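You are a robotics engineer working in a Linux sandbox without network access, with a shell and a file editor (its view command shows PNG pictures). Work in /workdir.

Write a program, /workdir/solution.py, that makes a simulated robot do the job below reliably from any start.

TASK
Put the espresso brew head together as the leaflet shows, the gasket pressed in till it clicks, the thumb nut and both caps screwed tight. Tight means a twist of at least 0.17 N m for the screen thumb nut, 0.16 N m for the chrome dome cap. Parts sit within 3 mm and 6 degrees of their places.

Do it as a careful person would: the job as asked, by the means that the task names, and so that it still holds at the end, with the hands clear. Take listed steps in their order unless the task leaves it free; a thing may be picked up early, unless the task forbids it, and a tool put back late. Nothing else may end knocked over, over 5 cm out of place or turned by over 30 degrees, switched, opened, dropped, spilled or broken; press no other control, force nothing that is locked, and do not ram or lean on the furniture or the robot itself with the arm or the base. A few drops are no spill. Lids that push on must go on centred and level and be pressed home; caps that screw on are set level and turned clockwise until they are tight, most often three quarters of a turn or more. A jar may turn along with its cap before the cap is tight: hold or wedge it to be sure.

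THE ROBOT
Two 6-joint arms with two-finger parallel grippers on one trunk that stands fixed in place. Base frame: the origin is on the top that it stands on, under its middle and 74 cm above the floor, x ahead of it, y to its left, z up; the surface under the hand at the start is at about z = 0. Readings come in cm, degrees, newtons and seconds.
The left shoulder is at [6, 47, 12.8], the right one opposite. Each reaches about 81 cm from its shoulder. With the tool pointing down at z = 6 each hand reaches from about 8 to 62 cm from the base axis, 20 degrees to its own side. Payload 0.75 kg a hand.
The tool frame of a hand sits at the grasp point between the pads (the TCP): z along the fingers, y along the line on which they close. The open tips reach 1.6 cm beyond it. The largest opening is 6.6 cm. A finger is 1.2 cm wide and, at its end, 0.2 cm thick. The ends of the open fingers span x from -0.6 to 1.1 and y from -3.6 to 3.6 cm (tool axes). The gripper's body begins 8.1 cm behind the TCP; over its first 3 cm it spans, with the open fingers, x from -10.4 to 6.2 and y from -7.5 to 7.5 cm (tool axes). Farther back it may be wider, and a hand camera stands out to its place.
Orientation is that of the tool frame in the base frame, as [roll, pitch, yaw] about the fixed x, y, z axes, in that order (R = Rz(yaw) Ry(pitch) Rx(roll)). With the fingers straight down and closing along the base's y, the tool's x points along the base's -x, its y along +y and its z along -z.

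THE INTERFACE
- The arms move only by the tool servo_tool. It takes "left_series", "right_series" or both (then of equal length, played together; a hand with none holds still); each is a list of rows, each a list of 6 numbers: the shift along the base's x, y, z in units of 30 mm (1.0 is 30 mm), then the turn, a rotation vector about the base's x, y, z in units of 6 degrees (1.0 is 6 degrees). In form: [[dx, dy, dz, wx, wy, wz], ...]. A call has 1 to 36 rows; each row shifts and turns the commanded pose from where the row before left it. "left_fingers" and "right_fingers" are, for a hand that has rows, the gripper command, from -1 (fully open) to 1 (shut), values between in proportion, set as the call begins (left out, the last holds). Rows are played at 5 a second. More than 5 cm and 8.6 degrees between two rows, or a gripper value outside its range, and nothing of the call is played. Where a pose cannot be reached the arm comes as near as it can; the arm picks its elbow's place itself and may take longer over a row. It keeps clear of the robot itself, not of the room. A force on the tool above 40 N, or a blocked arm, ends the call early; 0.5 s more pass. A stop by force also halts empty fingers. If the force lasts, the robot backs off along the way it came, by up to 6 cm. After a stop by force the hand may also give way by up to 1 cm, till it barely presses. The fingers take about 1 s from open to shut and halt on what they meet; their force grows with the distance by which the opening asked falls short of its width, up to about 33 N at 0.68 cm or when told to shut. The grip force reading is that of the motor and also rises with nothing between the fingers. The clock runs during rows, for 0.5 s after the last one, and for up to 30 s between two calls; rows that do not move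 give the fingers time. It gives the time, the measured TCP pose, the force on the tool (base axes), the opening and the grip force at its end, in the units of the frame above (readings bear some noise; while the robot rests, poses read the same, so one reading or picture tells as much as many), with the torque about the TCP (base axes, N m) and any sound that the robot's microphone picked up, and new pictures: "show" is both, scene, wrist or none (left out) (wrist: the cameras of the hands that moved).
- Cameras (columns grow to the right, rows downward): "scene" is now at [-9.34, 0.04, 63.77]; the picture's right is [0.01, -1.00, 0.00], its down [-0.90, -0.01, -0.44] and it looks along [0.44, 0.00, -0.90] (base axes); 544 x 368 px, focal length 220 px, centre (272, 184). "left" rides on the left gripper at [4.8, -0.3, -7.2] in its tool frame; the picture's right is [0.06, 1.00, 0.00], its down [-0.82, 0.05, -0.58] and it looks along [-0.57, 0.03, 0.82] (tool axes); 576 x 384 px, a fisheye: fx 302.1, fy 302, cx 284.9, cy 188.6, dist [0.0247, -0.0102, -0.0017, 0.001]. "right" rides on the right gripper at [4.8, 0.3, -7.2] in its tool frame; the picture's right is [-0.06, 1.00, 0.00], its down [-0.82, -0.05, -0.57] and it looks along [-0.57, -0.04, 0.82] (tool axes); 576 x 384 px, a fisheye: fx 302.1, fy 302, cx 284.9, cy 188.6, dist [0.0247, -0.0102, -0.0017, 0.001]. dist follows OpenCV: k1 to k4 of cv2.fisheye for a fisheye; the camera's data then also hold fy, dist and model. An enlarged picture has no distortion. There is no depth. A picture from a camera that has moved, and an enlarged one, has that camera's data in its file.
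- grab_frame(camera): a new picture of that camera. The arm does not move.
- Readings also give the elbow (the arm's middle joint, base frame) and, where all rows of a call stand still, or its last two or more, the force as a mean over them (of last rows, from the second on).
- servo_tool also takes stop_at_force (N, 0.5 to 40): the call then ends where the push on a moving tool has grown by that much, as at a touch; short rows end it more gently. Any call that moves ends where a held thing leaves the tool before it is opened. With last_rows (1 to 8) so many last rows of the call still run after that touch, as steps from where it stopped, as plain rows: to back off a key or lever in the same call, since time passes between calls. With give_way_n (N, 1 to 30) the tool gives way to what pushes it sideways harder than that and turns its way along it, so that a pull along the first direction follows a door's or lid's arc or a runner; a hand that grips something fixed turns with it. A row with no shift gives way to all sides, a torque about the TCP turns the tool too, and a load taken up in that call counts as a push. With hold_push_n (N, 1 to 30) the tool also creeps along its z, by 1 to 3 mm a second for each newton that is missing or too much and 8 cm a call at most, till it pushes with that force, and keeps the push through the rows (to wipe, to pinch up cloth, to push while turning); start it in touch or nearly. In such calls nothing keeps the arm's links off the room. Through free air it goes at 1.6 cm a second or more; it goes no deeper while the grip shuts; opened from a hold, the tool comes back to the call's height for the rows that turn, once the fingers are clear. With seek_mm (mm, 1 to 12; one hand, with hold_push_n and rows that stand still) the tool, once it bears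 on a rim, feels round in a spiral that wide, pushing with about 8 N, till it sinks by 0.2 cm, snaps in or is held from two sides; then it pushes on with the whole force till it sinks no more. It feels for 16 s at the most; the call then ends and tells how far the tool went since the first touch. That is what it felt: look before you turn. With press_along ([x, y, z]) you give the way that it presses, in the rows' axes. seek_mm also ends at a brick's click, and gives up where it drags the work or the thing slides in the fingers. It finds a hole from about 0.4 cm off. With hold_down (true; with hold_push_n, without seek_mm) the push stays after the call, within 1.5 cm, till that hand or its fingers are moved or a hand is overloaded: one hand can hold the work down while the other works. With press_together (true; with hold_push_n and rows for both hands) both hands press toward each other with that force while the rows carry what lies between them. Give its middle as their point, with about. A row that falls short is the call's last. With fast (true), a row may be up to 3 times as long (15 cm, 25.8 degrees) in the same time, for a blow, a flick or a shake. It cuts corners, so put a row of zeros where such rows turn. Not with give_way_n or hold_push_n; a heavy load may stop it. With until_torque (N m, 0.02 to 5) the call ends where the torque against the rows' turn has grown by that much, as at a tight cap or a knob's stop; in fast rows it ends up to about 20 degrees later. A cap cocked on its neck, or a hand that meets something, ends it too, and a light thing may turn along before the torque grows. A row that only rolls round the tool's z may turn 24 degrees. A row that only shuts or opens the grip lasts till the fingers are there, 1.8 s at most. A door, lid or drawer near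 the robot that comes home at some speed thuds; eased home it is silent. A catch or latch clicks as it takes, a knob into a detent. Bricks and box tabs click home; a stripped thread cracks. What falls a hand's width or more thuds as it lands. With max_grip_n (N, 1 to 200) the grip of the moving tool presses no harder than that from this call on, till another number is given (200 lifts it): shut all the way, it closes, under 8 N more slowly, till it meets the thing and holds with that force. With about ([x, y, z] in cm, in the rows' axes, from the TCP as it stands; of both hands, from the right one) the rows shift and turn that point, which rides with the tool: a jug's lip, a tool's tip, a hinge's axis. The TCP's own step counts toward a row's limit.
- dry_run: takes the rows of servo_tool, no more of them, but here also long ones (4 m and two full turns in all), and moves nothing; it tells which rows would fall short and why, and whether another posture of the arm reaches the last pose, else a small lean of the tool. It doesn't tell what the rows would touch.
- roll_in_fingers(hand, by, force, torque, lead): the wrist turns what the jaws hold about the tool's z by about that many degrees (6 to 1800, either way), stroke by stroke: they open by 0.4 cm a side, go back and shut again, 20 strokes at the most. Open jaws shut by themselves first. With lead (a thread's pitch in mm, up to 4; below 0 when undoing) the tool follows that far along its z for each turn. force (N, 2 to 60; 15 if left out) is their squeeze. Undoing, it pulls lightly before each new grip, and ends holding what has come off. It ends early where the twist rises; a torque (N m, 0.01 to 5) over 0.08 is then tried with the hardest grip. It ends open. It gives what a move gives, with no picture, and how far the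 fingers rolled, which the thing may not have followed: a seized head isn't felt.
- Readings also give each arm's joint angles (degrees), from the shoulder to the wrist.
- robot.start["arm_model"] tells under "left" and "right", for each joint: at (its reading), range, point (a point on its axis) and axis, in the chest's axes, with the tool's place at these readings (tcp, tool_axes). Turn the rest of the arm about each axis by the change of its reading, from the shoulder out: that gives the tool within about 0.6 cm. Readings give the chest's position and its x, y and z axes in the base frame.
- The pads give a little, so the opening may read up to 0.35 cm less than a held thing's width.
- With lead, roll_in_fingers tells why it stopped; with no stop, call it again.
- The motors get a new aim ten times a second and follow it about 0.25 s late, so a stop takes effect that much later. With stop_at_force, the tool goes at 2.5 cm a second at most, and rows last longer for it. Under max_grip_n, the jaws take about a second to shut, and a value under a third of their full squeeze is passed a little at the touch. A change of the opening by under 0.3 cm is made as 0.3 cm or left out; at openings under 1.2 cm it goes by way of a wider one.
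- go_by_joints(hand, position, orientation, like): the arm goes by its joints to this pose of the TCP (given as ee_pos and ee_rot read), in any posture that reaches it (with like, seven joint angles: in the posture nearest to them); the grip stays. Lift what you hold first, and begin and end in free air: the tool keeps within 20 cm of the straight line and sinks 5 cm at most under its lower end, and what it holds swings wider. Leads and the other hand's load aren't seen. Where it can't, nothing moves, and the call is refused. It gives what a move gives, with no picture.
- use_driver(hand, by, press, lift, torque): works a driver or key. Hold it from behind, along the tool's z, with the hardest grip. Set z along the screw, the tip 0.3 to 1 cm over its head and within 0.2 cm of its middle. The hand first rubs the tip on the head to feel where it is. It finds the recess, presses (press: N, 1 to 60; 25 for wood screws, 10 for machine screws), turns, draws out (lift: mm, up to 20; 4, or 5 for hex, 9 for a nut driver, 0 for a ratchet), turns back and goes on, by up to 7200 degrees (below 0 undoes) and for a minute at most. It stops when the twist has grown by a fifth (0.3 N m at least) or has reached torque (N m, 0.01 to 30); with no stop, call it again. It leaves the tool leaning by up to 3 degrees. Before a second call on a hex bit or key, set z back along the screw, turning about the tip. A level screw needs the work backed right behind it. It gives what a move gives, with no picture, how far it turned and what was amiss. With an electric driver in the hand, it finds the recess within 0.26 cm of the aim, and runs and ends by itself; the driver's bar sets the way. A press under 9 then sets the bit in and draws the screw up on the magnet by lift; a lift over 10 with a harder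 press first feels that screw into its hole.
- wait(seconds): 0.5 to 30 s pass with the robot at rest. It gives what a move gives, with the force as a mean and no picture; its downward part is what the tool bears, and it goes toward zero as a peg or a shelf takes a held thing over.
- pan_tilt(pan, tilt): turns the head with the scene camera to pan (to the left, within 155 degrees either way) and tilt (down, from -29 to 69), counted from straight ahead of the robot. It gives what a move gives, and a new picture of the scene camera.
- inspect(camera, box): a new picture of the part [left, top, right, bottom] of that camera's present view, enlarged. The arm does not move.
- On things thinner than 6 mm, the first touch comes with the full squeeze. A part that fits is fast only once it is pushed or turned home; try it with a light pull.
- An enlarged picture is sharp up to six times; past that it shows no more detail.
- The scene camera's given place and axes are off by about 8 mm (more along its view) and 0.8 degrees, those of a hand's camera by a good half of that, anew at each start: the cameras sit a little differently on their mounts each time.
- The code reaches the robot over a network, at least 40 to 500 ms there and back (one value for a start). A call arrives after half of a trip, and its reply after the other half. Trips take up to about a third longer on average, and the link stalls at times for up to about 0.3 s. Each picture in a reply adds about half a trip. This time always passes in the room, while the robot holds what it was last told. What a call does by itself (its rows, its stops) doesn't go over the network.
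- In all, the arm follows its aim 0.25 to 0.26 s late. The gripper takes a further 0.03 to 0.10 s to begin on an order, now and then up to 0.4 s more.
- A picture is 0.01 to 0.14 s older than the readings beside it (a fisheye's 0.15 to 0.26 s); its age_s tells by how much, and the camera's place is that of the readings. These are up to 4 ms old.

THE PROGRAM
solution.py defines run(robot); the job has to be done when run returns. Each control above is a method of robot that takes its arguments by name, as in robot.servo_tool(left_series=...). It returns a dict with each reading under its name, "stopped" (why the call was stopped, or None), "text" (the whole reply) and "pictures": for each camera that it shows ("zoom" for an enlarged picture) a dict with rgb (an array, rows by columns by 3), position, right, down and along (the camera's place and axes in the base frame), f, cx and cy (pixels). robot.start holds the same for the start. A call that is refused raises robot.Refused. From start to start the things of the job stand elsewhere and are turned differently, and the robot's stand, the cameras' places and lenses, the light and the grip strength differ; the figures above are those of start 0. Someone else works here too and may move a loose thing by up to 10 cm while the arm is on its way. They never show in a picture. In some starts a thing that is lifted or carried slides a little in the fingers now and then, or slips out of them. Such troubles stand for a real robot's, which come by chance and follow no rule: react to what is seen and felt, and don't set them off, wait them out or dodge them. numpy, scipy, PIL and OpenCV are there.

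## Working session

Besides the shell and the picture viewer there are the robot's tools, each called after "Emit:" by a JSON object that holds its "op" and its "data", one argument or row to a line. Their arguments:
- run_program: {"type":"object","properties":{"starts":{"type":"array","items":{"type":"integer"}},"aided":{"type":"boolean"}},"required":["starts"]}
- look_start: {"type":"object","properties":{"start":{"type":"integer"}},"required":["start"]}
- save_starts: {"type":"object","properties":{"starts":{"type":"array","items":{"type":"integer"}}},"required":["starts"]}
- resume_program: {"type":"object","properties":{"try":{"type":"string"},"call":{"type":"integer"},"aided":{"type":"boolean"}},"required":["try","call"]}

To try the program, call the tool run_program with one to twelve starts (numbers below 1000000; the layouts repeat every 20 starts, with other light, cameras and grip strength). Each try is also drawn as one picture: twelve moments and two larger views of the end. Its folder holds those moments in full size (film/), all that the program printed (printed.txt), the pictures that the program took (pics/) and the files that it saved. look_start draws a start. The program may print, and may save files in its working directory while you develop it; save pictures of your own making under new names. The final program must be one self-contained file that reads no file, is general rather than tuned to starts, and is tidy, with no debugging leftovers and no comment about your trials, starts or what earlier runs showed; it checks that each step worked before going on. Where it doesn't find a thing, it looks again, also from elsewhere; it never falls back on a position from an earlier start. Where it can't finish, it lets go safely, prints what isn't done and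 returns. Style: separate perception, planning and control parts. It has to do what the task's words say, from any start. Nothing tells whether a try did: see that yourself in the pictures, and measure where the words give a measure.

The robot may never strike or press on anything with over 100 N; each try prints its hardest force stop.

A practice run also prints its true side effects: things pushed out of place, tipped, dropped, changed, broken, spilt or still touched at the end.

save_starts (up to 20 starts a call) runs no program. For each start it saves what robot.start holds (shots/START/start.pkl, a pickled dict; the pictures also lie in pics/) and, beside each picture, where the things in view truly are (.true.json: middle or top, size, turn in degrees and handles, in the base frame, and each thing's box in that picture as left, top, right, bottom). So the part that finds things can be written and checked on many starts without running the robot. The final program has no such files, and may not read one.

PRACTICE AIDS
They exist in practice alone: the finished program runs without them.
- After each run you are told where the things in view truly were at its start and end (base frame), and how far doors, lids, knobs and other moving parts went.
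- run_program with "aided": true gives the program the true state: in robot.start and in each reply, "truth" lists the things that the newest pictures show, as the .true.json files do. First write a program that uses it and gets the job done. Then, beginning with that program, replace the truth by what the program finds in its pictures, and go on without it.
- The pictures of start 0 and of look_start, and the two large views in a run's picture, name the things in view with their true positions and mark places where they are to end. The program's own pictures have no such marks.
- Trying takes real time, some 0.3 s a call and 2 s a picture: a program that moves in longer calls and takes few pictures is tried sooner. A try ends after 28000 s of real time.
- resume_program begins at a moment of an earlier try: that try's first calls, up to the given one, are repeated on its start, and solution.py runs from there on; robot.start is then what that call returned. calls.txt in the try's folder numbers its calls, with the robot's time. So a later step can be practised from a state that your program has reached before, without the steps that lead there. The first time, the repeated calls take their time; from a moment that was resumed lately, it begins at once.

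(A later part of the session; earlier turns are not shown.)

```bash
cd /workdir; ls; wc -l src/*.py; cat build.py; cat devrun.py; cat src/a_geometry.py src/b_things.py
```

```text
__pycache__
build.py
bundle.py
collect.py
dev.py
devrun.py
exp.py
geo0.py
kin.py
lab.py
mont.py
pics
probe1.py
runs
sheet.py
shots
sol.py
solution.py
src
start0
t1.py
t10.py
t11.py
t2.py
t3.py
t4.py
t5.py
t6.py
t7.py
t8.py
t9.py
tmp
tr.py
u1.py
u10.py
u2.py
u3.py
u4.py
u5.py
u6.py
u7.py
u8.py
u9.py
v1.py
v2.py
v3.py
v4.py
v5.py
vis.py
w1.py
w2.py
w3.py
w4.py
w5.py
w6.py
w7.py
w8.py
x1.py
  102 src/a_geometry.py
   97 src/b_things.py
  271 src/c_edges.py
  241 src/d_find.py
   94 src/e_arm.py
  311 src/f_plan.py
  219 src/g_control.py
  220 src/h_workshop.py
  228 src/i_job.py
 1783 total
import glob,sys
def build(out='/workdir/sol.py',extra=''):
    s=''.join(open(f).read() for f in sorted(glob.glob('/workdir/src/[a-z]_*.py')))
    open(out,'w').write(s+extra)
if __name__=='__main__': build()
"""dev helpers used from solution.py during practice"""
import pickle,time,sys,traceback,numpy as np,functools,io,os
import sol
from sol import *
np.set_printoptions(precision=2,suppress=True,linewidth=220)
cv2.setNumThreads(1)
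USUAL=('time_s','left_ee','right_ee','left_contact','right_contact','left_mean','right_mean','left_torque','right_torque','left_finger_gap','right_finger_gap','left_gripper','right_gripper','left_joint angles','right_joint angles','left_elbow','right_elbow','chest','left joints allow','right joints allow','head pan','truth')
class Logged:
    def __init__(s,robot,base=0): s._r=robot; s.start=robot.start; s.Refused=robot.Refused; s.log=[]; s.state=robot.start; s.tag=''; s.base=base; s.truth={}
    def __getattr__(s,name):
        f=getattr(s._r,name)
        def call(**k):
            r=f(**k)
            if 'left_ee_pos' in r: s.state=r
            fr=sys._getframe(2); st=[]
            while fr and len(st)<8:
                if fr.f_code.co_filename.endswith('sol.py'): st.append(fr.f_code.co_name)
                fr=fr.f_back
            if name=='inspect':
                os.makedirs('own',exist_ok=True); cv2.imwrite('own/%03d.png'%(s.n+1),r['pictures']['zoom']['rgb'][...,::-1],[cv2.IMWRITE_PNG_COMPRESSION,1])
            slim=dict(r,pictures={c:{a:b for a,b in p.items() if a!='rgb'} for c,p in (r.get('pictures') or {}).items()})
            s.log.append(dict(n=s.n+1,name=name,tag=s.tag+' '+'<'.join(st),args=k,reply=slim,state={a:b for a,b in s.state.items() if a not in('pictures','truth','text')}))
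            if name=='dry_run':
                if 'in reach' not in r['text']: print('   dry',s.n,'<'.join(st[:5]),r['text'][:130].split('short:')[-1])
            elif name!='inspect':
                odd=[x for x in r['text'].split('\n') if not x.startswith(USUAL) and 'torque grew' not in x]
                if odd: print('   !! call',s.n,'<'.join(st[:4]),odd)
            return r
        return call
    @property
    def n(s): return s.base+len(s.log)
    def save(s): pickle.dump(s.log,open('log.pkl','wb'))
    def true(s,kind,near):
        key={'brass diffuser':'diffuser','shower screen':'shower','group gasket':'gasket','thumb nut':'nut','valve pin':'pin','valve spring':'spring','jet filter':'filter','dome cap':'cap','body':'body'}[getattr(kind,'name',kind)]
        for l in s.log[::-1][:3]:
            c=[t for t in l['reply'].get('truth',[]) if key in t['name']]
            if c:
                t=min(c,key=lambda t:norm(np.array(t['centre'][:2])-near[:2])); return f"T{t['centre'][:2]} z{t['foot_top_z']} tilt{t['tilt']}"+(f" yaw{t['yaw']}" if key=='body' else '')
        return ''
class P(pickle.Pickler):
    def persistent_id(s,o):
        if isinstance(o,Kind): return ('k',o.name)
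        if isinstance(o,Shape):
            for k in KINDS:
                if k.shape is o: return ('s',k.name)
        if isinstance(o,Logged): return ('r','')
class U(pickle.Unpickler):
    robot=None
    def persistent_load(s,p):
        if p[0]=='r': return s.robot
        k=[k for k in KINDS if k.name==p[1]][0]; return k if p[0]=='k' else k.shape
def checkpoint(shop,name):
    r=shop.link.robot; rd=shop.link.readings; shop.link.readings={a:b for a,b in rd.items() if a!='pictures'}
    P(open(f'ck_{name}.pkl','wb')).dump((shop,r.n)); shop.link.readings=rd
    print('== CK',name,'call',r.n,'t',rd['time_s'],'cpu %.0f'%time.process_time())
def restore(robot,path):
    u=U(open(path,'rb')); u.robot=robot; shop,n=u.load()
    if robot is not None:
        robot.base=n
        if 'left_ee_pos' in robot.start: shop.link.readings=robot.start
    return shop
last={}
def wrap_(owner,name,after,before=None):
    f=getattr(owner,name)
    @functools.wraps(f)
    def g(*a,**k):
        if before: before(*a,**k)
        try: out=f(*a,**k)
        except Setback as e:
            if after: after('SETBACK',*a,**k)
            raise
        if after: after(out,*a,**k)
        return out
    setattr(owner,name,g)
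def instrument(r):
    def m(): return '%.2f'%last['fit'].matches[0] if last.get('fit') else '-'
    for n in('fit_part','fit_load'): wrap_(sol,n,lambda out,*a,**k:last.update(fit=out))
    wrap_(sol,'refind_body',lambda out,*a,**k:last.update(body=out))
    W,A,H=Workshop,Assembler,Hand
    wrap_(W,'see_part',lambda o,w,h,kind,place,reach:print('  %d part'%r.n,m(),o,r.true(kind,place)))
    def ld(o,w,h,fresh=False):
        if h.load is None: print('  %d load LOST gap'%r.n,h.gap); return
        p=h.load.pose; print('  %d load'%r.n,m(),'gap',h.gap,'top',carry(p,UP*h.load.kind.shape.height),'axis',np.degrees(p[:2,2]).round(1),'foot',(h.tool@p)[:3,3],r.true(h.load.kind,h.tool[:3,3]))
    wrap_(W,'see_load',ld)
    def bd(o,w,h):
        f=last['body']; b=o[0] if isinstance(o,tuple) else o
        print('  %d body'%r.n,*(('NONE',) if b is None else (np.round(f.matches,2),[int(c) for c in f.counts],b[:3,3],'yaw %.1f'%heading(b[:3,0]),'tilt %.1f'%angle_between(b[:3,2],UP))),r.true('body',w.body[:3,3]))
    wrap_(W,'see_body',bd)
    wrap_(W,'see_on_body',lambda o,w,h,kind,body,foot,*a:print('  %d onbody'%r.n,m(),None if o is None else carry(inv(body),o[:3,3])-foot,'at %.2f'%foot[2],'' if o is None else 'tilt %.1f'%angle_between(o[:3,2],body[:3,2]),r.true(kind,carry(body,foot))))
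    wrap_(W,'search',None,lambda w,kind,near:print('  %d SEARCH'%r.n,kind.name,near))
    wrap_(A,'take',None,lambda a,h,g:print(' %d take'%r.n,h.side,g.kind.name,g.place,'RELAY' if g.fitter else '','twist %.0f lean %d cost %.1f'%(wrap(g.yaw-heading(g.place-SHOULDERS[h.side])),g.lean,g.cost)))
    wrap_(A,'put_down',lambda o,a,h,*x:print(' %d PUT DOWN'%r.n,h.side,h.tool[:3,3]))
    wrap_(H,'lower',lambda o,h,goal,*a,**k:print('  %d lowered left %.2f'%(r.n,o),'miss',h.miss(goal)[:2],'push %.1f'%h.push))
    wrap_(H,'stroke',lambda o,h,held,angle,t:print('  %d stroke %d/%d'%(r.n,o[0],angle),o[1],'twist %.2f'%h.twist,'F',h.read('contact_force'),'gap',h.gap))
    def tg(o,h,held,t):
        tw=[]
        for l in r.log[::-1][1:]:
            if 'play<tighten' not in l['tag']: break
            tw.append(l['reply'][h.side+'_torque'][2])
        print('  %d tighten'%r.n,o,'target %.2f'%t,tw[::-1],'gap',h.gap)
    wrap_(H,'tighten',tg)
    def pr(o,a,h,step):
        print('  %d pressed'%r.n,[(l['reply'].get(h.side+'_mean force'),l['reply']['heard']) for l in r.log if l['reply'].get('heard') and 'press' in l['tag']])
    wrap_(A,'press',pr)
    def start(a,step): r.tag=str(STEPS.index(step)); checkpoint(a.shop,r.tag); print('STEP',r.tag,step.text)
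    wrap_(A,'do',None,start)
def main(robot,resume=None,step=0,stop=99):
    r=Logged(robot); instrument(r)
    try:
        if resume is None and stop==99: return sol.run(r)
        if resume is None: shop=Workshop(r); shop.survey()
        else: shop=restore(r,f'/workdir/runs/{resume}/ck_{step}.pkl')
        a=Assembler(shop)
        for s in STEPS[step:stop]: a.do(s)
        shop.park(); print('dev done')
    except Exception:
        print('CRASH',traceback.format_exc())
    finally:
        r.save(); print(' '*1500+'\n'+'calls',r.n,'pics',sum(l['name']=='inspect' for l in r.log),'cpu %.0f'%time.process_time())
"""Puts the espresso brew head together with two arms and their hand cameras.

Lengths are in cm, angles in degrees, poses are 4 x 4 matrices. The file runs from the general
to the particular: geometry, the things, perception, the arm model, planning, control, the job.
"""
import heapq
from dataclasses import dataclass, replace

import cv2
import numpy as np
from numpy.linalg import inv, norm
from scipy.optimize import least_squares, linear_sum_assignment
from scipy.spatial.transform import Rotation

# ======================================================================================
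# Geometry
# ======================================================================================

UP = np.array([0.0, 0.0, 1.0])


def unit(v):
    return v / np.maximum(norm(v, axis=-1, keepdims=True), 1e-9)


def turn(vector):
    """The rotation matrix of a rotation vector."""
    return cv2.Rodrigues(np.radians(np.asarray(vector, float)))[0]


def turn_of(matrix):
    """The rotation vector of a rotation matrix."""
    return Rotation.from_matrix(matrix).as_rotvec(degrees=True)


def pose(position=(0, 0, 0), rotation=np.eye(3)):
    result = np.eye(4)
    result[:3, :3], result[:3, 3] = rotation, position
    return result


def pivot(point, vector):
    """The motion that turns about a point by a rotation vector."""
    rotation = turn(vector)
    return pose(point - rotation @ point, rotation)


def carry(frame, points):
    """Points given in a frame, expressed in that frame's parent."""
    return np.asarray(points, float) @ frame[:3, :3].T + frame[:3, 3]


def step_between(start, end):
    """The shift and the rotation vector that lead from one pose to another."""
    return np.r_[end[:3, 3] - start[:3, 3], turn_of(end[:3, :3] @ start[:3, :3].T)]


def stepped(start, step):
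    return pose(start[:3, 3] + step[:3], turn(step[3:]) @ start[:3, :3])


def raised(frame, height):
    return pose(UP * height) @ frame


def flat(v):
    return np.multiply(v, [1, 1, 0])


def heading(v):
    return np.degrees(np.arctan2(v[1], v[0]))


def towards(degrees):
    return np.array([np.cos(np.radians(degrees)), np.sin(np.radians(degrees)), 0.0])


def standing(frame):
    """A pose set level on the table."""
    return pose(flat(frame[:3, 3]), turn(UP * heading(frame[:3, 0])))


def wrap(degrees):
    return (degrees + 180.0) % 360.0 - 180.0


def angle_between(a, b):
    return np.degrees(np.arctan2(norm(np.cross(a, b)), np.dot(a, b)))


def turn_onto(a, b):
    """The smallest rotation vector that takes direction a to direction b."""
    return unit(np.cross(a, b)) * angle_between(a, b)


def fingers_down(yaw, lean=0.0):
    """Tool axes with the camera facing yaw and the fingers leaning that way from straight down."""
    return turn(UP * yaw) @ turn([0, -lean, 0]) @ np.diag([-1.0, 1.0, -1.0])


def box_corners(xs, ys, zs):
    return np.array([[x, y, z] for x in xs for y in ys for z in zs], float)


# ======================================================================================
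# The things
# ======================================================================================


@dataclass(frozen=True)
class Shape:
    """A round thing that stands on z = 0."""
    drums: tuple    # (radius, bottom, top) of the cylinders that make up its outside
    rims: tuple     # (radius, height) of its sharp circles
    wire: float = 0.0       # the radius of the wire, if it is a coil

    @property
    def radius(self):
        return max(radius for radius, _, _ in self.drums)

    @property
    def height(self):
        return max([top for _, _, top in self.drums] + [z for _, z in self.rims])


# The body's frame lies on the table under the middle of its board, x from bowl to flange.
BOARD = np.array([11.95, 6.45, 1.58])   # half length, half width, height of the upper edge
BOWL, MIDDLE_PORT, END_PORT = (np.array([x, 0.0, 0.0]) for x in (-5.5, 2.2, 8.0))
NECK = ((1.2, 6.5, 7.17),)
NECK_RIMS = ((1.6, 6.38), (1.52, 6.5), (1.2, 7.17), (1.09, 7.3))
BODY = (
    (BOWL, Shape(((3.6, 4.4, 5.59),), ((3.6, 5.59), (3.53, 5.7), (2.93, 5.7), (2.84, 5.59)))),
    (BOWL, Shape(((0.3, 5.6, 8.1),), ())),
    (MIDDLE_PORT, Shape(NECK, NECK_RIMS + ((1.05, 7.3), (0.93, 7.17)))),
    (END_PORT, Shape(NECK, NECK_RIMS + ((0.83, 7.3), (0.73, 7.17)))),
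)


@dataclass(frozen=True)
class Kind:
    """A kind of part, and how it is gripped."""
    name: str
    colour: str
    shape: Shape
    width: float            # between the fingers
    depth: float            # of the fingertips under its top
    force: float            # N
    axis: tuple = (0.25, 0.0)   # where its axis passes the fingertips, in the tool's x and y


DIFFUSER = Kind("brass diffuser", "brass", Shape(
    ((2.0, 0.12, 1.46),), ((2.0, 1.46), (1.9, 1.6), (0.435, 1.6), (0.355, 1.42))), 4.0, 0.9, 20)
SCREEN = Kind("shower screen", "steel", Shape(
    ((2.2, 0.05, 1.12),), ((2.2, 1.12), (2.165, 1.2), (0.375, 1.22))), 4.4, 0.7, 15)
GASKET = Kind("group gasket", "red", Shape(
    ((2.8, 0.12, 1.36),), ((2.8, 1.36), (2.7, 1.5), (2.365, 1.48), (2.265, 1.37))),
    0.55, 0.6, 12, (0.25, -2.53))
NUT = Kind("thumb nut", "brass", Shape(
    ((1.19, 0.1, 1.32),), ((1.2, 1.32), (1.125, 1.4), (0.407, 1.4), (0.333, 1.32))),
    2.4, 0.9, 22, (0.05, 0.0))
PIN = Kind("valve pin", "brass", Shape(
    ((0.9, 0.15, 1.6), (0.6, 1.6, 3.84)), ((0.9, 1.6), (0.6, 3.84), (0.45, 4.0))), 1.2, 1.2, 20)
SPRING = Kind("valve spring", "steel", Shape(
    ((0.83, 0.17, 2.23),), ((0.76, 2.4),), 0.07), 1.75, 1.0, 15)
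FILTER = Kind("jet filter", "blue", Shape(
    ((0.7, 0.1, 3.89),), ((0.7, 2.75), (0.7, 3.89), (0.6, 4.0))), 1.4, 1.1, 15)
CAP = Kind("dome cap", "steel", Shape(
    ((1.59, 0.1, 2.61), (1.4, 2.61, 3.1)), ((1.6, 2.61), (1.55, 2.73), (1.4, 3.1))),
    3.2, 1.8, 22, (0.05, 0.0))
KINDS = (DIFFUSER, SCREEN, GASKET, NUT, PIN, SPRING, FILTER, CAP)


@dataclass(frozen=True, eq=False)
class Step:
    """A step of the leaflet. The heights are those of the part's foot."""
    text: str
    kind: Kind
    site: np.ndarray
    entry: float        # where it first has to fit
    let_go: float       # down to where the fingers take it
    seat: float         # where it ends
    pressed: bool = False
    pitch: float = 0.0  # of its thread

    def foot(self, height):
        return self.site + UP * height


STEPS = (
    Step("diffuser on the stud", DIFFUSER, BOWL, 8.1, 5.3, 5.2),
    Step("screen on the stud", SCREEN, BOWL, 8.1, 5.9, 5.8),
    Step("gasket round the screen", GASKET, BOWL, 7.0, 6.45, 5.2, pressed=True),
    Step("thumb nut on the stud", NUT, BOWL, 8.1, 7.6, 7.0, pitch=0.1),
    Step("pin into the middle port", PIN, MIDDLE_PORT, 7.3, 5.1, 5.0),
    Step("spring over the pin", SPRING, MIDDLE_PORT, 9.0, 6.8, 6.6),
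    Step("filter into the end port", FILTER, END_PORT, 7.3, 5.1, 5.0),
    Step("cap on the middle port", CAP, MIDDLE_PORT, 9.0, 7.1, 6.6, pitch=0.15),
    Step("cap on the end port", CAP, END_PORT, 9.0, 7.1, 6.6, pitch=0.15),
)
```

```bash
cd /workdir; cat src/g_control.py
```

```text
# ======================================================================================
# Control: one arm with its gripper and camera
# ======================================================================================


WIDE_BOX = [90, 0, 480, 190]
ROW_UNITS = np.array([3, 3, 3, 6, 6, 6])


class Trouble(Exception):
    """The job cannot go on."""


class Setback(Exception):
    """Something went wrong that another attempt may put right."""


class Link:
    """The robot and its latest readings."""

    def __init__(self, robot):
        self.robot = robot
        self.readings = robot.start
        self.sounds = []

    def call(self, name, **arguments):
        reply = getattr(self.robot, name)(**arguments)
        if "left_ee_pos" in reply:
            self.readings = reply
        if reply.get("heard"):
            self.sounds.append(str(reply["heard"]))
        return reply


def camera_pose(picture):
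    axes = np.array([picture["right"], picture["down"], picture["along"]]).T
    return pose(picture["position"], Rotation.from_matrix(axes).as_matrix())


@dataclass
class Load:
    kind: Kind
    pose: np.ndarray    # in the tool's axes


class Hand:
    """Takes and gives true poses; the arm model turns them into and from the robot's readings."""

    def __init__(self, link, side):
        self.link, self.side = link, side
        self.command = self.reading
        self.load = None
        picture = link.readings["pictures"][side]
        self.lens = picture["f"], np.array([picture["cx"], picture["cy"]])
        self.model = ArmModel(side, inv(self.reading) @ camera_pose(picture))

    def read(self, name):
        return self.link.readings[f"{self.side}_{name}"]

    @property
    def reading(self):
        rotation = Rotation.from_euler("xyz", self.read("ee_rot"), degrees=True).as_matrix()
        return pose(self.read("ee_pos"), rotation)

    @property
    def tool(self):
        return self.model.true_pose(self.reading)

    @property
    def camera(self):
        return self.model.camera(self.reading)

    @property
    def gap(self):
        return self.read("finger_gap")

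    @property
    def push(self):
        """How hard the tool bears down, the joints' friction included."""
        return self.link.readings.get(f"{self.side}_mean force", self.read("contact_force"))[2]

    @property
    def twist(self):
        """The torque with which the wrist turns clockwise, its friction included."""
        return -np.dot(self.read("torque"), self.reading[:3, 2])

    def play(self, commands, pace=3.5, rest=1, **options):
        """Leads the commanded pose through these poses. Gives the last reply."""
        rows = []
        for command in commands:
            step = step_between(self.command, command)
            count = int(max(norm(step[:3]) / pace, norm(step[3:]) / 8)) + 1
            rows += [list(step / count / ROW_UNITS)] * count
            self.command = command
        rows += [[0.0] * 6] * rest
        for first in range(0, len(rows), 36):
            reply = self.link.call("servo_tool", **{f"{self.side}_series": rows[first:first + 36]}, **options)
            if reply["stopped"] or "out of reach" in reply["text"]:
                self.command = self.reading
                break
        return reply

    def would_clear(self, poses):
        """Whether the robot would let the arm through these poses, clear of its own body."""
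        poses = poses[::-(len(poses) // 36 + 1)][::-1]
        commands = [self.command] + [self.model.reading_for(tool) for tool in poses]
        rows = [list(step_between(a, b) / ROW_UNITS) for a, b in zip(commands, commands[1:])]
        return "would meet" not in self.link.call("dry_run", **{f"{self.side}_series": rows})["text"]

    def follow(self, poses, **options):
        return self.play([self.model.reading_for(tool) for tool in poses], **options)

    def miss(self, goal):
        """The step that is still to go to a true pose."""
        return step_between(self.tool, goal)

    def nudge(self, step, **options):
        reply = self.play([stepped(self.command, step)], **options)
        if "out of reach" in reply["text"] and step[2] < 0.5:
            raise Setback("the arm does not get there")
        return reply

    def settle(self, goal, across=0.05, along=0.15, tries=6):
        """Corrects the command till the tool is at the goal, within these distances."""
        for _ in range(tries):
            miss = self.miss(goal)
            if norm(miss[:2]) < across and abs(miss[2]) < along and norm(miss[3:]) < 1.5:
                return True
            self.nudge(miss * [0.9, 0.9, 0.9, 0.4, 0.4, 0.4], pace=1.0)
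        return False

    def approach(self, goal, across, along):
        """Goes to a pose near by with the present trail behind the command allowed for, and settles."""
        self.nudge(self.miss(goal) * [1, 1, 0.85, 1, 1, 1], pace=1.5)
        return self.settle(goal, across, along)

    def step_down(self, goal, height):
        """One step down that also steers toward the vertical through a pose."""
        return self.nudge(np.r_[0.6 * self.miss(goal)[:2], -height, 0, 0, 0], rest=3)

    def lower(self, goal, force=4.0):
        """Steps down to a pose, or till something bears the tool. Gives the height that is left."""
        self.step_down(goal, 0.1)
        free = self.push
        for _ in range(25):
            if self.miss(goal)[2] > -0.05:
                break
            self.step_down(goal, 0.35)
            if self.push - free > force:
                self.nudge(np.r_[UP * 0.2, 0, 0, 0])
                break
        return -self.miss(goal)[2]

    def rise(self, height):
        self.nudge(np.r_[UP * height, 0, 0, 0], pace=1.5, rest=2)

    def relax(self, down=0.0):
        """Takes the strain off the arm, but for a command this far below the tool."""
        self.play([raised(self.reading, -down)], rest=2)

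    def stroke(self, held, angle, torque):
        """Turns a gripped part clockwise, bearing down on it. Gives how far, and if it resisted."""
        self.relax(down=0.7)
        start, first = self.command, self.reading
        count = int(np.ceil(angle / 7.9))
        reply = self.play([start @ about_axis(held, angle * k / count) for k in range(1, count + 1)],
                          until_torque=torque)
        turned = -np.dot(turn_of(first[:3, :3].T @ self.reading[:3, :3]), held[:3, 2])
        return (turned + 45) % 360 - 45, bool(reply["stopped"])

    def tighten(self, held, torque):
        """Turns a gripped part on by small steps, bearing down on it, till it holds this torque."""
        self.relax(down=1.2)
        twists = [0.0]
        for _ in range(10):
            self.play([self.command @ about_axis(held, 3.0)], rest=3)
            twists.append(self.twist)
            if np.mean(twists[-2:]) > torque:
                break
        self.relax()
        return np.convolve(twists, [0.5, 0.5]).max() > torque - 0.04

    def holds(self, kind):
        return -0.33 < self.gap - kind.width < 0.25

    def let_go(self, kind):
        self.set_gap(opening_for(kind))
        self.load = None
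        self.rise(4)

    def set_gap(self, gap, force=200):
        order = float(np.clip(1 - 2 * gap / OPEN, -1, 1))
        return self.play([], rest=3, max_grip_n=force, **{f"{self.side}_fingers": order})

    def look(self, point=None, radius=None, masked=True):
        """A wide picture, or an enlarged one of this radius round a point."""
        box = WIDE_BOX
        if point is not None:
            seen = carry(inv(self.camera), point)
            focal, centre = self.lens
            middle = centre + focal * unit(seen[:2]) * np.radians(angle_between(seen, UP))
            half = np.clip(focal * np.arctan(radius / norm(seen)), 45, 190)
            middle = np.clip(middle, 10, [566, 374])
            box = [int(value) for value in np.clip([middle - half, middle + half], 0, [576, 384]).ravel()]
        view = View(self.link.call("inspect", camera=self.side, box=box)["pictures"]["zoom"])
        return self.without_fingers(view) if masked else view

    def without_load(self, view):
        shape, held = self.load.kind.shape, self.load.pose
        rims = np.concatenate([round_edge(shape.radius, z)[::4, 0] for z in (0, shape.height)])
        view.cover(carry(inv(self.model.mount()) @ held, rims), margin=0.1)
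        return view

    def without_fingers(self, view):
        for half in (-self.gap / 2, self.gap / 2):
            view.cover(carry(inv(self.model.mount()), finger_corners(half)), margin=0.06)
        return view
```

```bash
cd /workdir; cat src/h_workshop.py
```

```text
# ======================================================================================
# The workshop: what is known of it, and the trips and looks that keep that up to date
# ======================================================================================

# Places and facings of the left hand, mirrored for the right one.
SURVEY = (((30, 38, 34), -90), ((20, 20, 33), -150), ((32, 17, 31), -90), ((40, 24, 32), -30))
PARK = (26, 46, 28)
# Where a camera looks at the body from: back toward its shoulder, aside, height, and its roll.
BODY_VIEWS = ((5, 0, 33, 0), (14, 12, 30, 35), (14, -12, 34, -35), (21, 0, 38, 0))


def for_side(side, position, yaw=0.0):
    """A fingers-down pose that is given for the left hand."""
    sign = np.sign(SHOULDERS[side][1])
    return pose(np.multiply(position, [1, sign, 1]), fingers_down(yaw * sign))


class Workshop:
    def __init__(self, robot):
        self.link = Link(robot)
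        self.hands = [Hand(self.link, side) for side in SHOULDERS]
        self.models = [hand.model for hand in self.hands]
        self.at_work = None     # the hand that is out of its parking place
        self.table = Table()
        self.body = None
        self.sightings = []
        self.loose = [step.kind for step in STEPS]
        self.fitted = []        # (place on the body, shape)

    def hand_of(self, model):
        return self.hands[self.models.index(model)]

    def room(self, apart_from=None):
        return Room(self.table, self.body, apart_from)

    def places(self, kind):
        """Where the loose parts of a kind are thought to stand."""
        return [place for each, place in zip(self.loose, self.table.assign(self.loose))
                if each is kind and place is not None]

    def way_to(self, hand, goal, beyond=()):
        """Poses up to the travelling height, round to above a goal and down to it; or None.

        The arm has to be free to go on from there through the poses beyond.
        """
        if self.at_work is not hand:
            self.park()
        here = hand.model.true_pose(hand.command)
        up, over = (leaned_into_reach(hand.model, raised(tool, max(0, TRAVEL_HEIGHT - tool[2, 3])))
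                    for tool in (here, goal))
        for route in routes(hand.model, self.room(), up, over):
            if hand.would_clear([up, *route, goal, *beyond]):
                return [up, *route, goal]
        return None

    def can_work_at(self, hand, tool):
        """Whether a hand gets to a pose, with some room to move there."""
        around = [pose(0.6 * towards(yaw) - 0.3 * UP) @ tool for yaw in (0, 90, 180, 270)]
        return self.way_to(hand, tool, around) is not None

    def travel(self, hand, goal):
        shift = step_between(hand.tool, goal)
        near = self.at_work is hand and norm(shift[:2]) < 1.0 and norm(shift[3:]) < 20
        way = [goal] if near else self.way_to(hand, goal)
        if way is None:
            raise Setback("the robot is in its own way")
        self.at_work = hand
        hand.follow(way, rest=2)

    def park(self):
        if self.at_work is not None:
            self.travel(self.at_work, for_side(self.at_work.side, PARK))
        self.at_work = None

    def survey(self):
        """Looks over the table with both hands, calibrates the arms and finds the things."""
        for hand in self.hands:
            x, y, _ = hand.tool[:3, 3]
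            hand.follow([pose((min(x, 33), y, 31), fingers_down(0))], rest=0)
            self.at_work = hand
            self.park()
        looks = []
        for hand in self.hands:
            own = []
            for position, yaw in SURVEY:
                self.travel(hand, for_side(hand.side, position, yaw))
                own.append((hand.look(masked=False), hand.reading))
            tips = [find_tips(view, hand.model.given_mount, hand.gap) for view, _ in own]
            tips = [point for point in tips if point is not None]
            if not tips:
                raise Trouble("the fingers could not be seen")
            hand.model.tips_seen = np.median(tips, axis=0)
            own = [(hand.without_fingers(view), reading) for view, reading in own]
            self.calibrate(hand, own)
            looks += [(hand.model, *look) for look in own]
        for model, view, reading in looks:
            self.table.add_look(view, model.camera(reading), self.body)

    def view_body(self, hand, body, behind, aside, height, roll):
        """Goes to one of the viewpoints round the body. Gives the point that it looks at."""
        middle = carry(body, UP * 2.5)
        back = unit(flat(SHOULDERS[hand.side] - middle))
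        for extra in range(0, 30, 2):
            eye = flat(middle) + (behind + extra) * back + aside * np.cross(UP, back) + height * UP
            eye[0] = max(eye[0], 16)
            goal = viewpoint(hand.model, eye, middle, roll)
            if overreach(hand.model, goal) < -1:
                break
        self.travel(hand, goal)
        return middle

    def calibrate(self, hand, looks):
        """Views the body from several sides, which shows the arm's errors."""
        rough = self.body
        if rough is None:
            _, rough = max((spot_board(view, hand.model.camera(reading)) for view, reading in looks),
                           key=lambda found: found[0])
        missed = []
        for viewing in BODY_VIEWS:
            middle = self.view_body(hand, rough if self.body is None else self.body, *viewing)
            view = hand.look(middle, 16 if self.seen_by(hand) else 19)
            if not self.sight_body(hand, view, hand.reading):
                missed.append((view, hand.reading))
        if not self.seen_by(hand):
            raise Trouble("the brew head could not be found")
        for view, reading in missed + looks:
            self.sight_body(hand, view, reading)

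    def seen_by(self, hand):
        return any(sighting.model is hand.model for sighting in self.sightings)

    def sight_body(self, hand, view, reading):
        camera = hand.model.camera(reading)
        fit = None
        if self.seen_by(hand):
            guess = inv(camera) @ self.body
            ends = carry(guess, box_corners((-8, 8), (0,), (6,)))
            if guess[2, 3] < 5 or not view.shows(view.pixels(ends)).all():
                return False
            fit = refind_body(view, guess)
        fit = fit or find_body(view, camera)
        if fit is None:
            return False
        self.sightings.append(Sighting(hand.model, reading, fit))
        self.body = calibrate(self.models, self.sightings,
                              camera @ fit.frame if self.body is None else self.body)
        return True

    def look_at_table(self, hand):
        self.table.add_look(hand.look(), hand.camera, self.body)

    def search(self, kind, near):
        """Looks round a place, and then over the whole table, till a part of this kind turns up."""
        nearest = sorted(self.hands, key=lambda hand: norm(SHOULDERS[hand.side] - near))
        lookouts = [(nearest[0], tool) for tool in lookouts_round(nearest[0].model, self.room(), near)]
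        lookouts += [(hand, for_side(hand.side, *place)) for hand in nearest for place in SURVEY]
        for hand, tool in lookouts:
            self.travel(hand, tool)
            hand.set_gap(OPEN)
            self.look_at_table(hand)
            if self.places(kind):
                return

    def see_part(self, hand, kind, place, reach):
        """Where a part near this place on the table stands, from a close look."""
        shape = kind.shape
        view = hand.look(place + UP * shape.height / 2, shape.radius + shape.height / 4 + reach + 0.4)
        spread = [1, 1, 0.02 if shape.wire else 0.1, 0.4, 0.4, 0.01]
        fit = fit_part(view, inv(hand.camera) @ pose(flat(place)), shape, reach, spread)
        if fit.matches[0] < 0.35:
            self.table.forget(place, [kind])
            raise Setback(f"the {kind.name} is not where it was seen")
        return (hand.camera @ fit.frame)[:3, 3]

    def see_load(self, hand, fresh=False):
        """Finds out how a part sits in the fingers: fresh from the table, or after it may have slid."""
        kind, held = hand.load.kind, hand.load.pose
        shape = kind.shape
        if not hand.holds(kind):
            hand.load = None
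            raise Setback(f"the {kind.name} is not in the fingers")
        view = hand.look(carry(hand.tool @ held, UP * shape.height / 2), shape.radius + shape.height / 3 + 0.8)
        mount = hand.model.mount()
        fit = fit_load(view, mount, kind, held, fresh)
        hand.load.pose = mount @ fit.frame

    def see_body(self, hand):
        """The body's pose as this hand's camera sees it from here; None if it had to be sought."""
        view, camera = hand.look(), hand.camera
        if hand.load is not None:
            hand.without_load(view)
        fit = refind_body(view, inv(camera) @ self.body, self.fitted, (1, 1, 0.3, 0.7, 0.7, 2))
        if fit is None:
            self.search_body(hand)
            return None
        self.body = standing(camera @ fit.frame)
        return camera @ fit.frame

    def search_body(self, hand):
        for viewing in BODY_VIEWS:
            view = hand.look(self.view_body(hand, self.body, *viewing), 22)
            if hand.load is not None:
                hand.without_load(view)
            fit = (refind_body(view, inv(hand.camera) @ self.body, self.fitted)
                   or find_body(view, hand.camera, self.fitted))
            if fit is not None:
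                self.body = standing(hand.camera @ fit.frame)
                return
        raise Trouble("the brew head could not be found again")

    def see_on_body(self, hand, kind, body, foot):
        """The pose of a part that should stand at foot on the body; None if it is not about there."""
        shape = kind.shape
        guess = body @ pose(foot)
        view = hand.look(carry(guess, UP * shape.height * 0.7), shape.radius + shape.height / 4 + 1.0)
        others = [(place - foot, other) for place, other in (*BODY, *self.fitted)]
        fit = fit_part(view, inv(hand.camera) @ guess, shape, 0.5, [0.15, 0.15, 0.3, 1, 1, 0.01], others)
        return hand.camera @ fit.frame if fit.matches[0] > 0.35 else None
```

```bash
cd /workdir; cat src/i_job.py
```

```text
# ======================================================================================
# The job
# ======================================================================================

HARDEST_GRIP = 200
TIGHT = 0.27        # N m beyond the wrist's friction, well over what the nut and the caps need
SNUG = 0.12         # N m, the rise at which a running stroke ends
HARDEST_PRESS = 36  # N


class Assembler:
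    def __init__(self, shop):
        self.shop = shop
        self.tried = []     # the tool's poses in the grips so far

    def do(self, step):
        """Carries out one step of the leaflet and checks it."""
        for _ in range(10):
            try:
                hand = self.fetch(step)
                body = self.insert(hand, step)
                break
            except Setback as setback:
                print(f"{step.text}: {setback}")
                self.empty_hands()
        else:
            raise Trouble("too many attempts failed")
        self.shop.loose.remove(step.kind)
        if step.pitch:
            self.screw(hand, step, body)
        hand.let_go(step.kind)
        self.check_seat(hand, step)
        if step.pressed:
            self.press(hand, step)
        self.shop.fitted.append((step.foot(step.seat), step.kind.shape))

    def fetch(self, step):
        """Gets the step's part into a hand that can fit it, by way of the table if need be."""
        shop = self.shop
        for _ in range(3):
            if not shop.places(step.kind):
                shop.search(step.kind, (shop.at_work or shop.hands[0]).tool[:3, 3])
            grips = best_first(plan_step(shop.models, shop.room(place), step, place)
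                               for place in shop.places(step.kind))
            grip = next(filter(self.is_promising, grips), None)
            if grip is None:
                raise Trouble(f"no {step.kind.name} was found within reach")
            hand = shop.hand_of(grip.model)
            self.take(hand, grip)
            if grip.fitter is None:
                return hand
            self.put_down(hand, grip.fitter, step)
        raise Setback("no hand could take it as needed")

    def is_promising(self, grip):
        """Whether the robot lets an arm take this grip, and it has not failed twice."""
        steps = [step_between(tool, grip.tool()) for tool in self.tried]
        return (sum(norm(step[:3]) < 1.5 and norm(step[3:]) < 10 for step in steps) < 2
                and self.shop.can_work_at(self.shop.hand_of(grip.model), grip.tool()))

    def take(self, hand, grip):
        shop, kind = self.shop, grip.kind
        self.tried.append(grip.tool())
        shop.travel(hand, leaned_into_reach(hand.model, raised(grip.tool(), 6.5 - kind.shape.height + kind.depth)))
        hand.set_gap(opening_for(kind))
        shop.look_at_table(hand)
        place = min(shop.places(kind), key=lambda each: norm(each - grip.place), default=None)
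        if place is None or norm(place - grip.place) > 2.0:
            raise Setback(f"the {kind.name} is not where it was seen")
        place = shop.see_part(hand, kind, place, 1.0)
        hand.approach(raised(grip.tool(place), kind.depth + 0.6), 0.2, 0.4)
        place = shop.see_part(hand, kind, place, 0.4)
        hand.settle(grip.tool(place), 0.1, 0.12)
        hand.set_gap(0, kind.force)
        if not hand.holds(kind):
            hand.let_go(kind)
            shop.table.forget(place, [kind])
            raise Setback(f"the fingers did not find the {kind.name}")
        shop.table.forget(place)
        hand.load = Load(kind, inv(hand.tool) @ pose(place, turn(UP * grip.yaw)))
        shop.see_load(hand, fresh=True)

    def put_down(self, hand, fitter=None, step=None):
        """Stands the load on a free place: with a fitter, where that arm takes it for the step."""
        shop, kind, room = self.shop, hand.load.kind, self.shop.room()
        leans = fitting_leans(fitter, room, step) if fitter else {}
        for place in free_places(room, {hand.model, fitter or hand.model}, flat(hand.tool[:3, 3]))[:30]:
            plans = plan_on_table(hand.model, room, kind, place, hand.load.pose)
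            if (plans and (not fitter or any(plan_grips(fitter, room, kind, place, leans)))
                    and shop.can_work_at(hand, holding(hand.load.pose, place, plans[0][1]))):
                break
        else:
            raise Trouble(f"there is no free place for the {kind.name}")
        yaw = plans[0][1]
        shop.travel(hand, leaned_into_reach(hand.model, holding(hand.load.pose, place + UP * 3, yaw)))
        shop.see_load(hand)
        hand.approach(holding(hand.load.pose, place + UP * 0.8, yaw), 0.3, 0.3)
        if hand.lower(holding(hand.load.pose, place - UP * 0.6, yaw), 3.0) > 1.2:
            raise Setback(f"the {kind.name} did not get down to the table")
        shop.table.spots.append(Spot(kind, flat((hand.tool @ hand.load.pose)[:3, 3]), 1.0, 25.0))
        hand.let_go(kind)

    def empty_hands(self):
        for hand in self.shop.hands * 3:
            if hand.load is not None:
                try:
                    self.put_down(hand)
                except Setback as setback:
                    print(setback)

    def hover(self, hand, step):
        """Brings the load over its place. Gives the body as seen from there, and the facing."""
        shop = self.shop
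        for _ in range(4):
            plan = plan_on_body(hand.model, shop.room(), step, hand.load.pose)
            if plan is None:
                raise Setback("its place is out of this hand's reach")
            foot = carry(shop.body, step.foot(max(step.entry + 2.3, 10.6)))
            shop.travel(hand, leaned_into_reach(hand.model, holding(hand.load.pose, foot, plan[1])))
            shop.see_load(hand)
            body = shop.see_body(hand)
            if body is not None and norm(flat(carry(body, step.site) - foot)) < 1.5:
                return body, plan[1]
        raise Setback("the brew head could not be seen from close by")

    def insert(self, hand, step):
        """Lowers the load into its place. Gives the body's pose."""
        deep_enough = step.let_go + 0.25 if step.pitch else max(step.let_go + 0.25, step.entry - 0.8)
        end = step.let_go - 0.4 if step.pitch else step.let_go
        for ahead, aside in ((0, 0), (0, 0), (0.13, 0), (-0.13, 0), (0, 0.13), (0, -0.13)):
            body, yaw = self.hover(hand, step)
            shift = turn(UP * yaw) @ [ahead, aside, 0]
            start, goal = (holding(hand.load.pose, carry(body, step.foot(z)) + shift, yaw, body[:3, 2])
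                           for z in (step.entry + 0.6, end))
            hand.approach(start, 0.07, 0.25)
            if end + hand.lower(goal) < deep_enough:
                return body
            hand.rise(2)
        raise Setback("it would not go in")

    def check_seat(self, hand, step):
        body = self.shop.see_body(hand)
        part = self.shop.see_on_body(hand, step.kind, body, step.foot(step.seat))
        if part is None or norm(carry(inv(body), part[:3, 3]) - step.foot(step.seat)) > 0.35:
            raise Trouble("it does not sit in its place")

    def press(self, hand, step):
        """Presses a ring home with both fingertips, till it clicks."""
        shop, sounds = self.shop, self.shop.link.sounds
        heard = len(sounds)
        top = step.foot(step.seat + step.kind.shape.height)
        for twist in (0, 60, -60, 30):
            tool = plan_press(hand.model, shop.room(), carry(shop.body, top), twist)
            if tool is None:
                continue
            shop.travel(hand, leaned_into_reach(hand.model, raised(tool, 4)))
            hand.set_gap(2 * abs(step.kind.axis[1]) - 0.16)
            body = shop.see_body(hand)
            if body is None:
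                continue
            goal = pose(carry(body, top) - carry(tool, TIPS)) @ tool
            hand.approach(raised(goal, 0.9), 0.07, 0.25)
            if hand.lower(raised(goal, -0.5)) < 0.5 + 0.25:
                for _ in range(25):
                    if len(sounds) > heard or hand.push > HARDEST_PRESS or hand.step_down(goal, 0.3)["stopped"]:
                        break
            hand.follow([raised(goal, 3)], pace=1.0)
            if len(sounds) > heard:
                return
        raise Trouble("it did not click")

    def screw(self, hand, step, body):
        """Screws down a part that stands gripped on its thread, stroke by stroke, till it is tight."""
        held, hand.load = hand.load.pose, None
        needed = 360 * (step.let_go - step.seat) / step.pitch
        turned, running = 0.0, []
        while turned < 1.5 * needed + 360:
            angle = free_turn(hand.model, self.shop.room(), hand.tool, held)
            turned_now, snug = hand.stroke(held, angle, SNUG)
            turned += max(turned_now, 20)
            if not snug:
                running.append(hand.twist)
            body = pose(flat((hand.tool @ held)[:3, 3] - carry(body, step.site))) @ body
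            height = max(step.let_go - step.pitch * turned / 360, step.seat)
            held = self.regrip(hand, step, body, height, HARDEST_GRIP if snug else step.kind.force)
            if snug and hand.tighten(held, TIGHT + np.median(running + [0.05])):
                return
        raise Trouble("it does not get tight")

    def regrip(self, hand, step, body, height, force):
        """Lets go, turns back, and grips a threaded part again on its axis. Gives its pose in hand."""
        kind = step.kind
        foot = carry(body, step.foot(height))
        plan = plan_stroke(hand.model, self.shop.room(), kind, foot)
        if plan is None:
            raise Trouble("there is no room to turn it")
        held, yaw = plan
        hand.relax()
        hand.set_gap(opening_for(kind))
        hand.follow(sweep(hand.side, hand.tool, holding(held, foot + UP * 0.3, yaw, body[:3, 2])), rest=2)
        part = self.shop.see_on_body(hand, kind, body, step.foot(height))
        if part is None:
            raise Trouble("it is no longer on its thread")
        hand.settle(holding(held, part[:3, 3], yaw, body[:3, 2]), 0.1, 0.2)
        hand.set_gap(0, force)
        if not hand.holds(kind):
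            raise Trouble("the fingers did not find it")
        return held


def run(robot):
    shop = Workshop(robot)
    assembler = Assembler(shop)
    done = 0
    try:
        shop.survey()
        for step in STEPS:
            assembler.do(step)
            done += 1
    except (Trouble, robot.Refused) as trouble:
        print(f"Stopped at '{STEPS[done].text}': {trouble}.")
        print("Not done:", "; ".join(step.text for step in STEPS[done:]))
    else:
        print("The brew head is put together.")
    assembler.empty_hands()
    shop.park()
```

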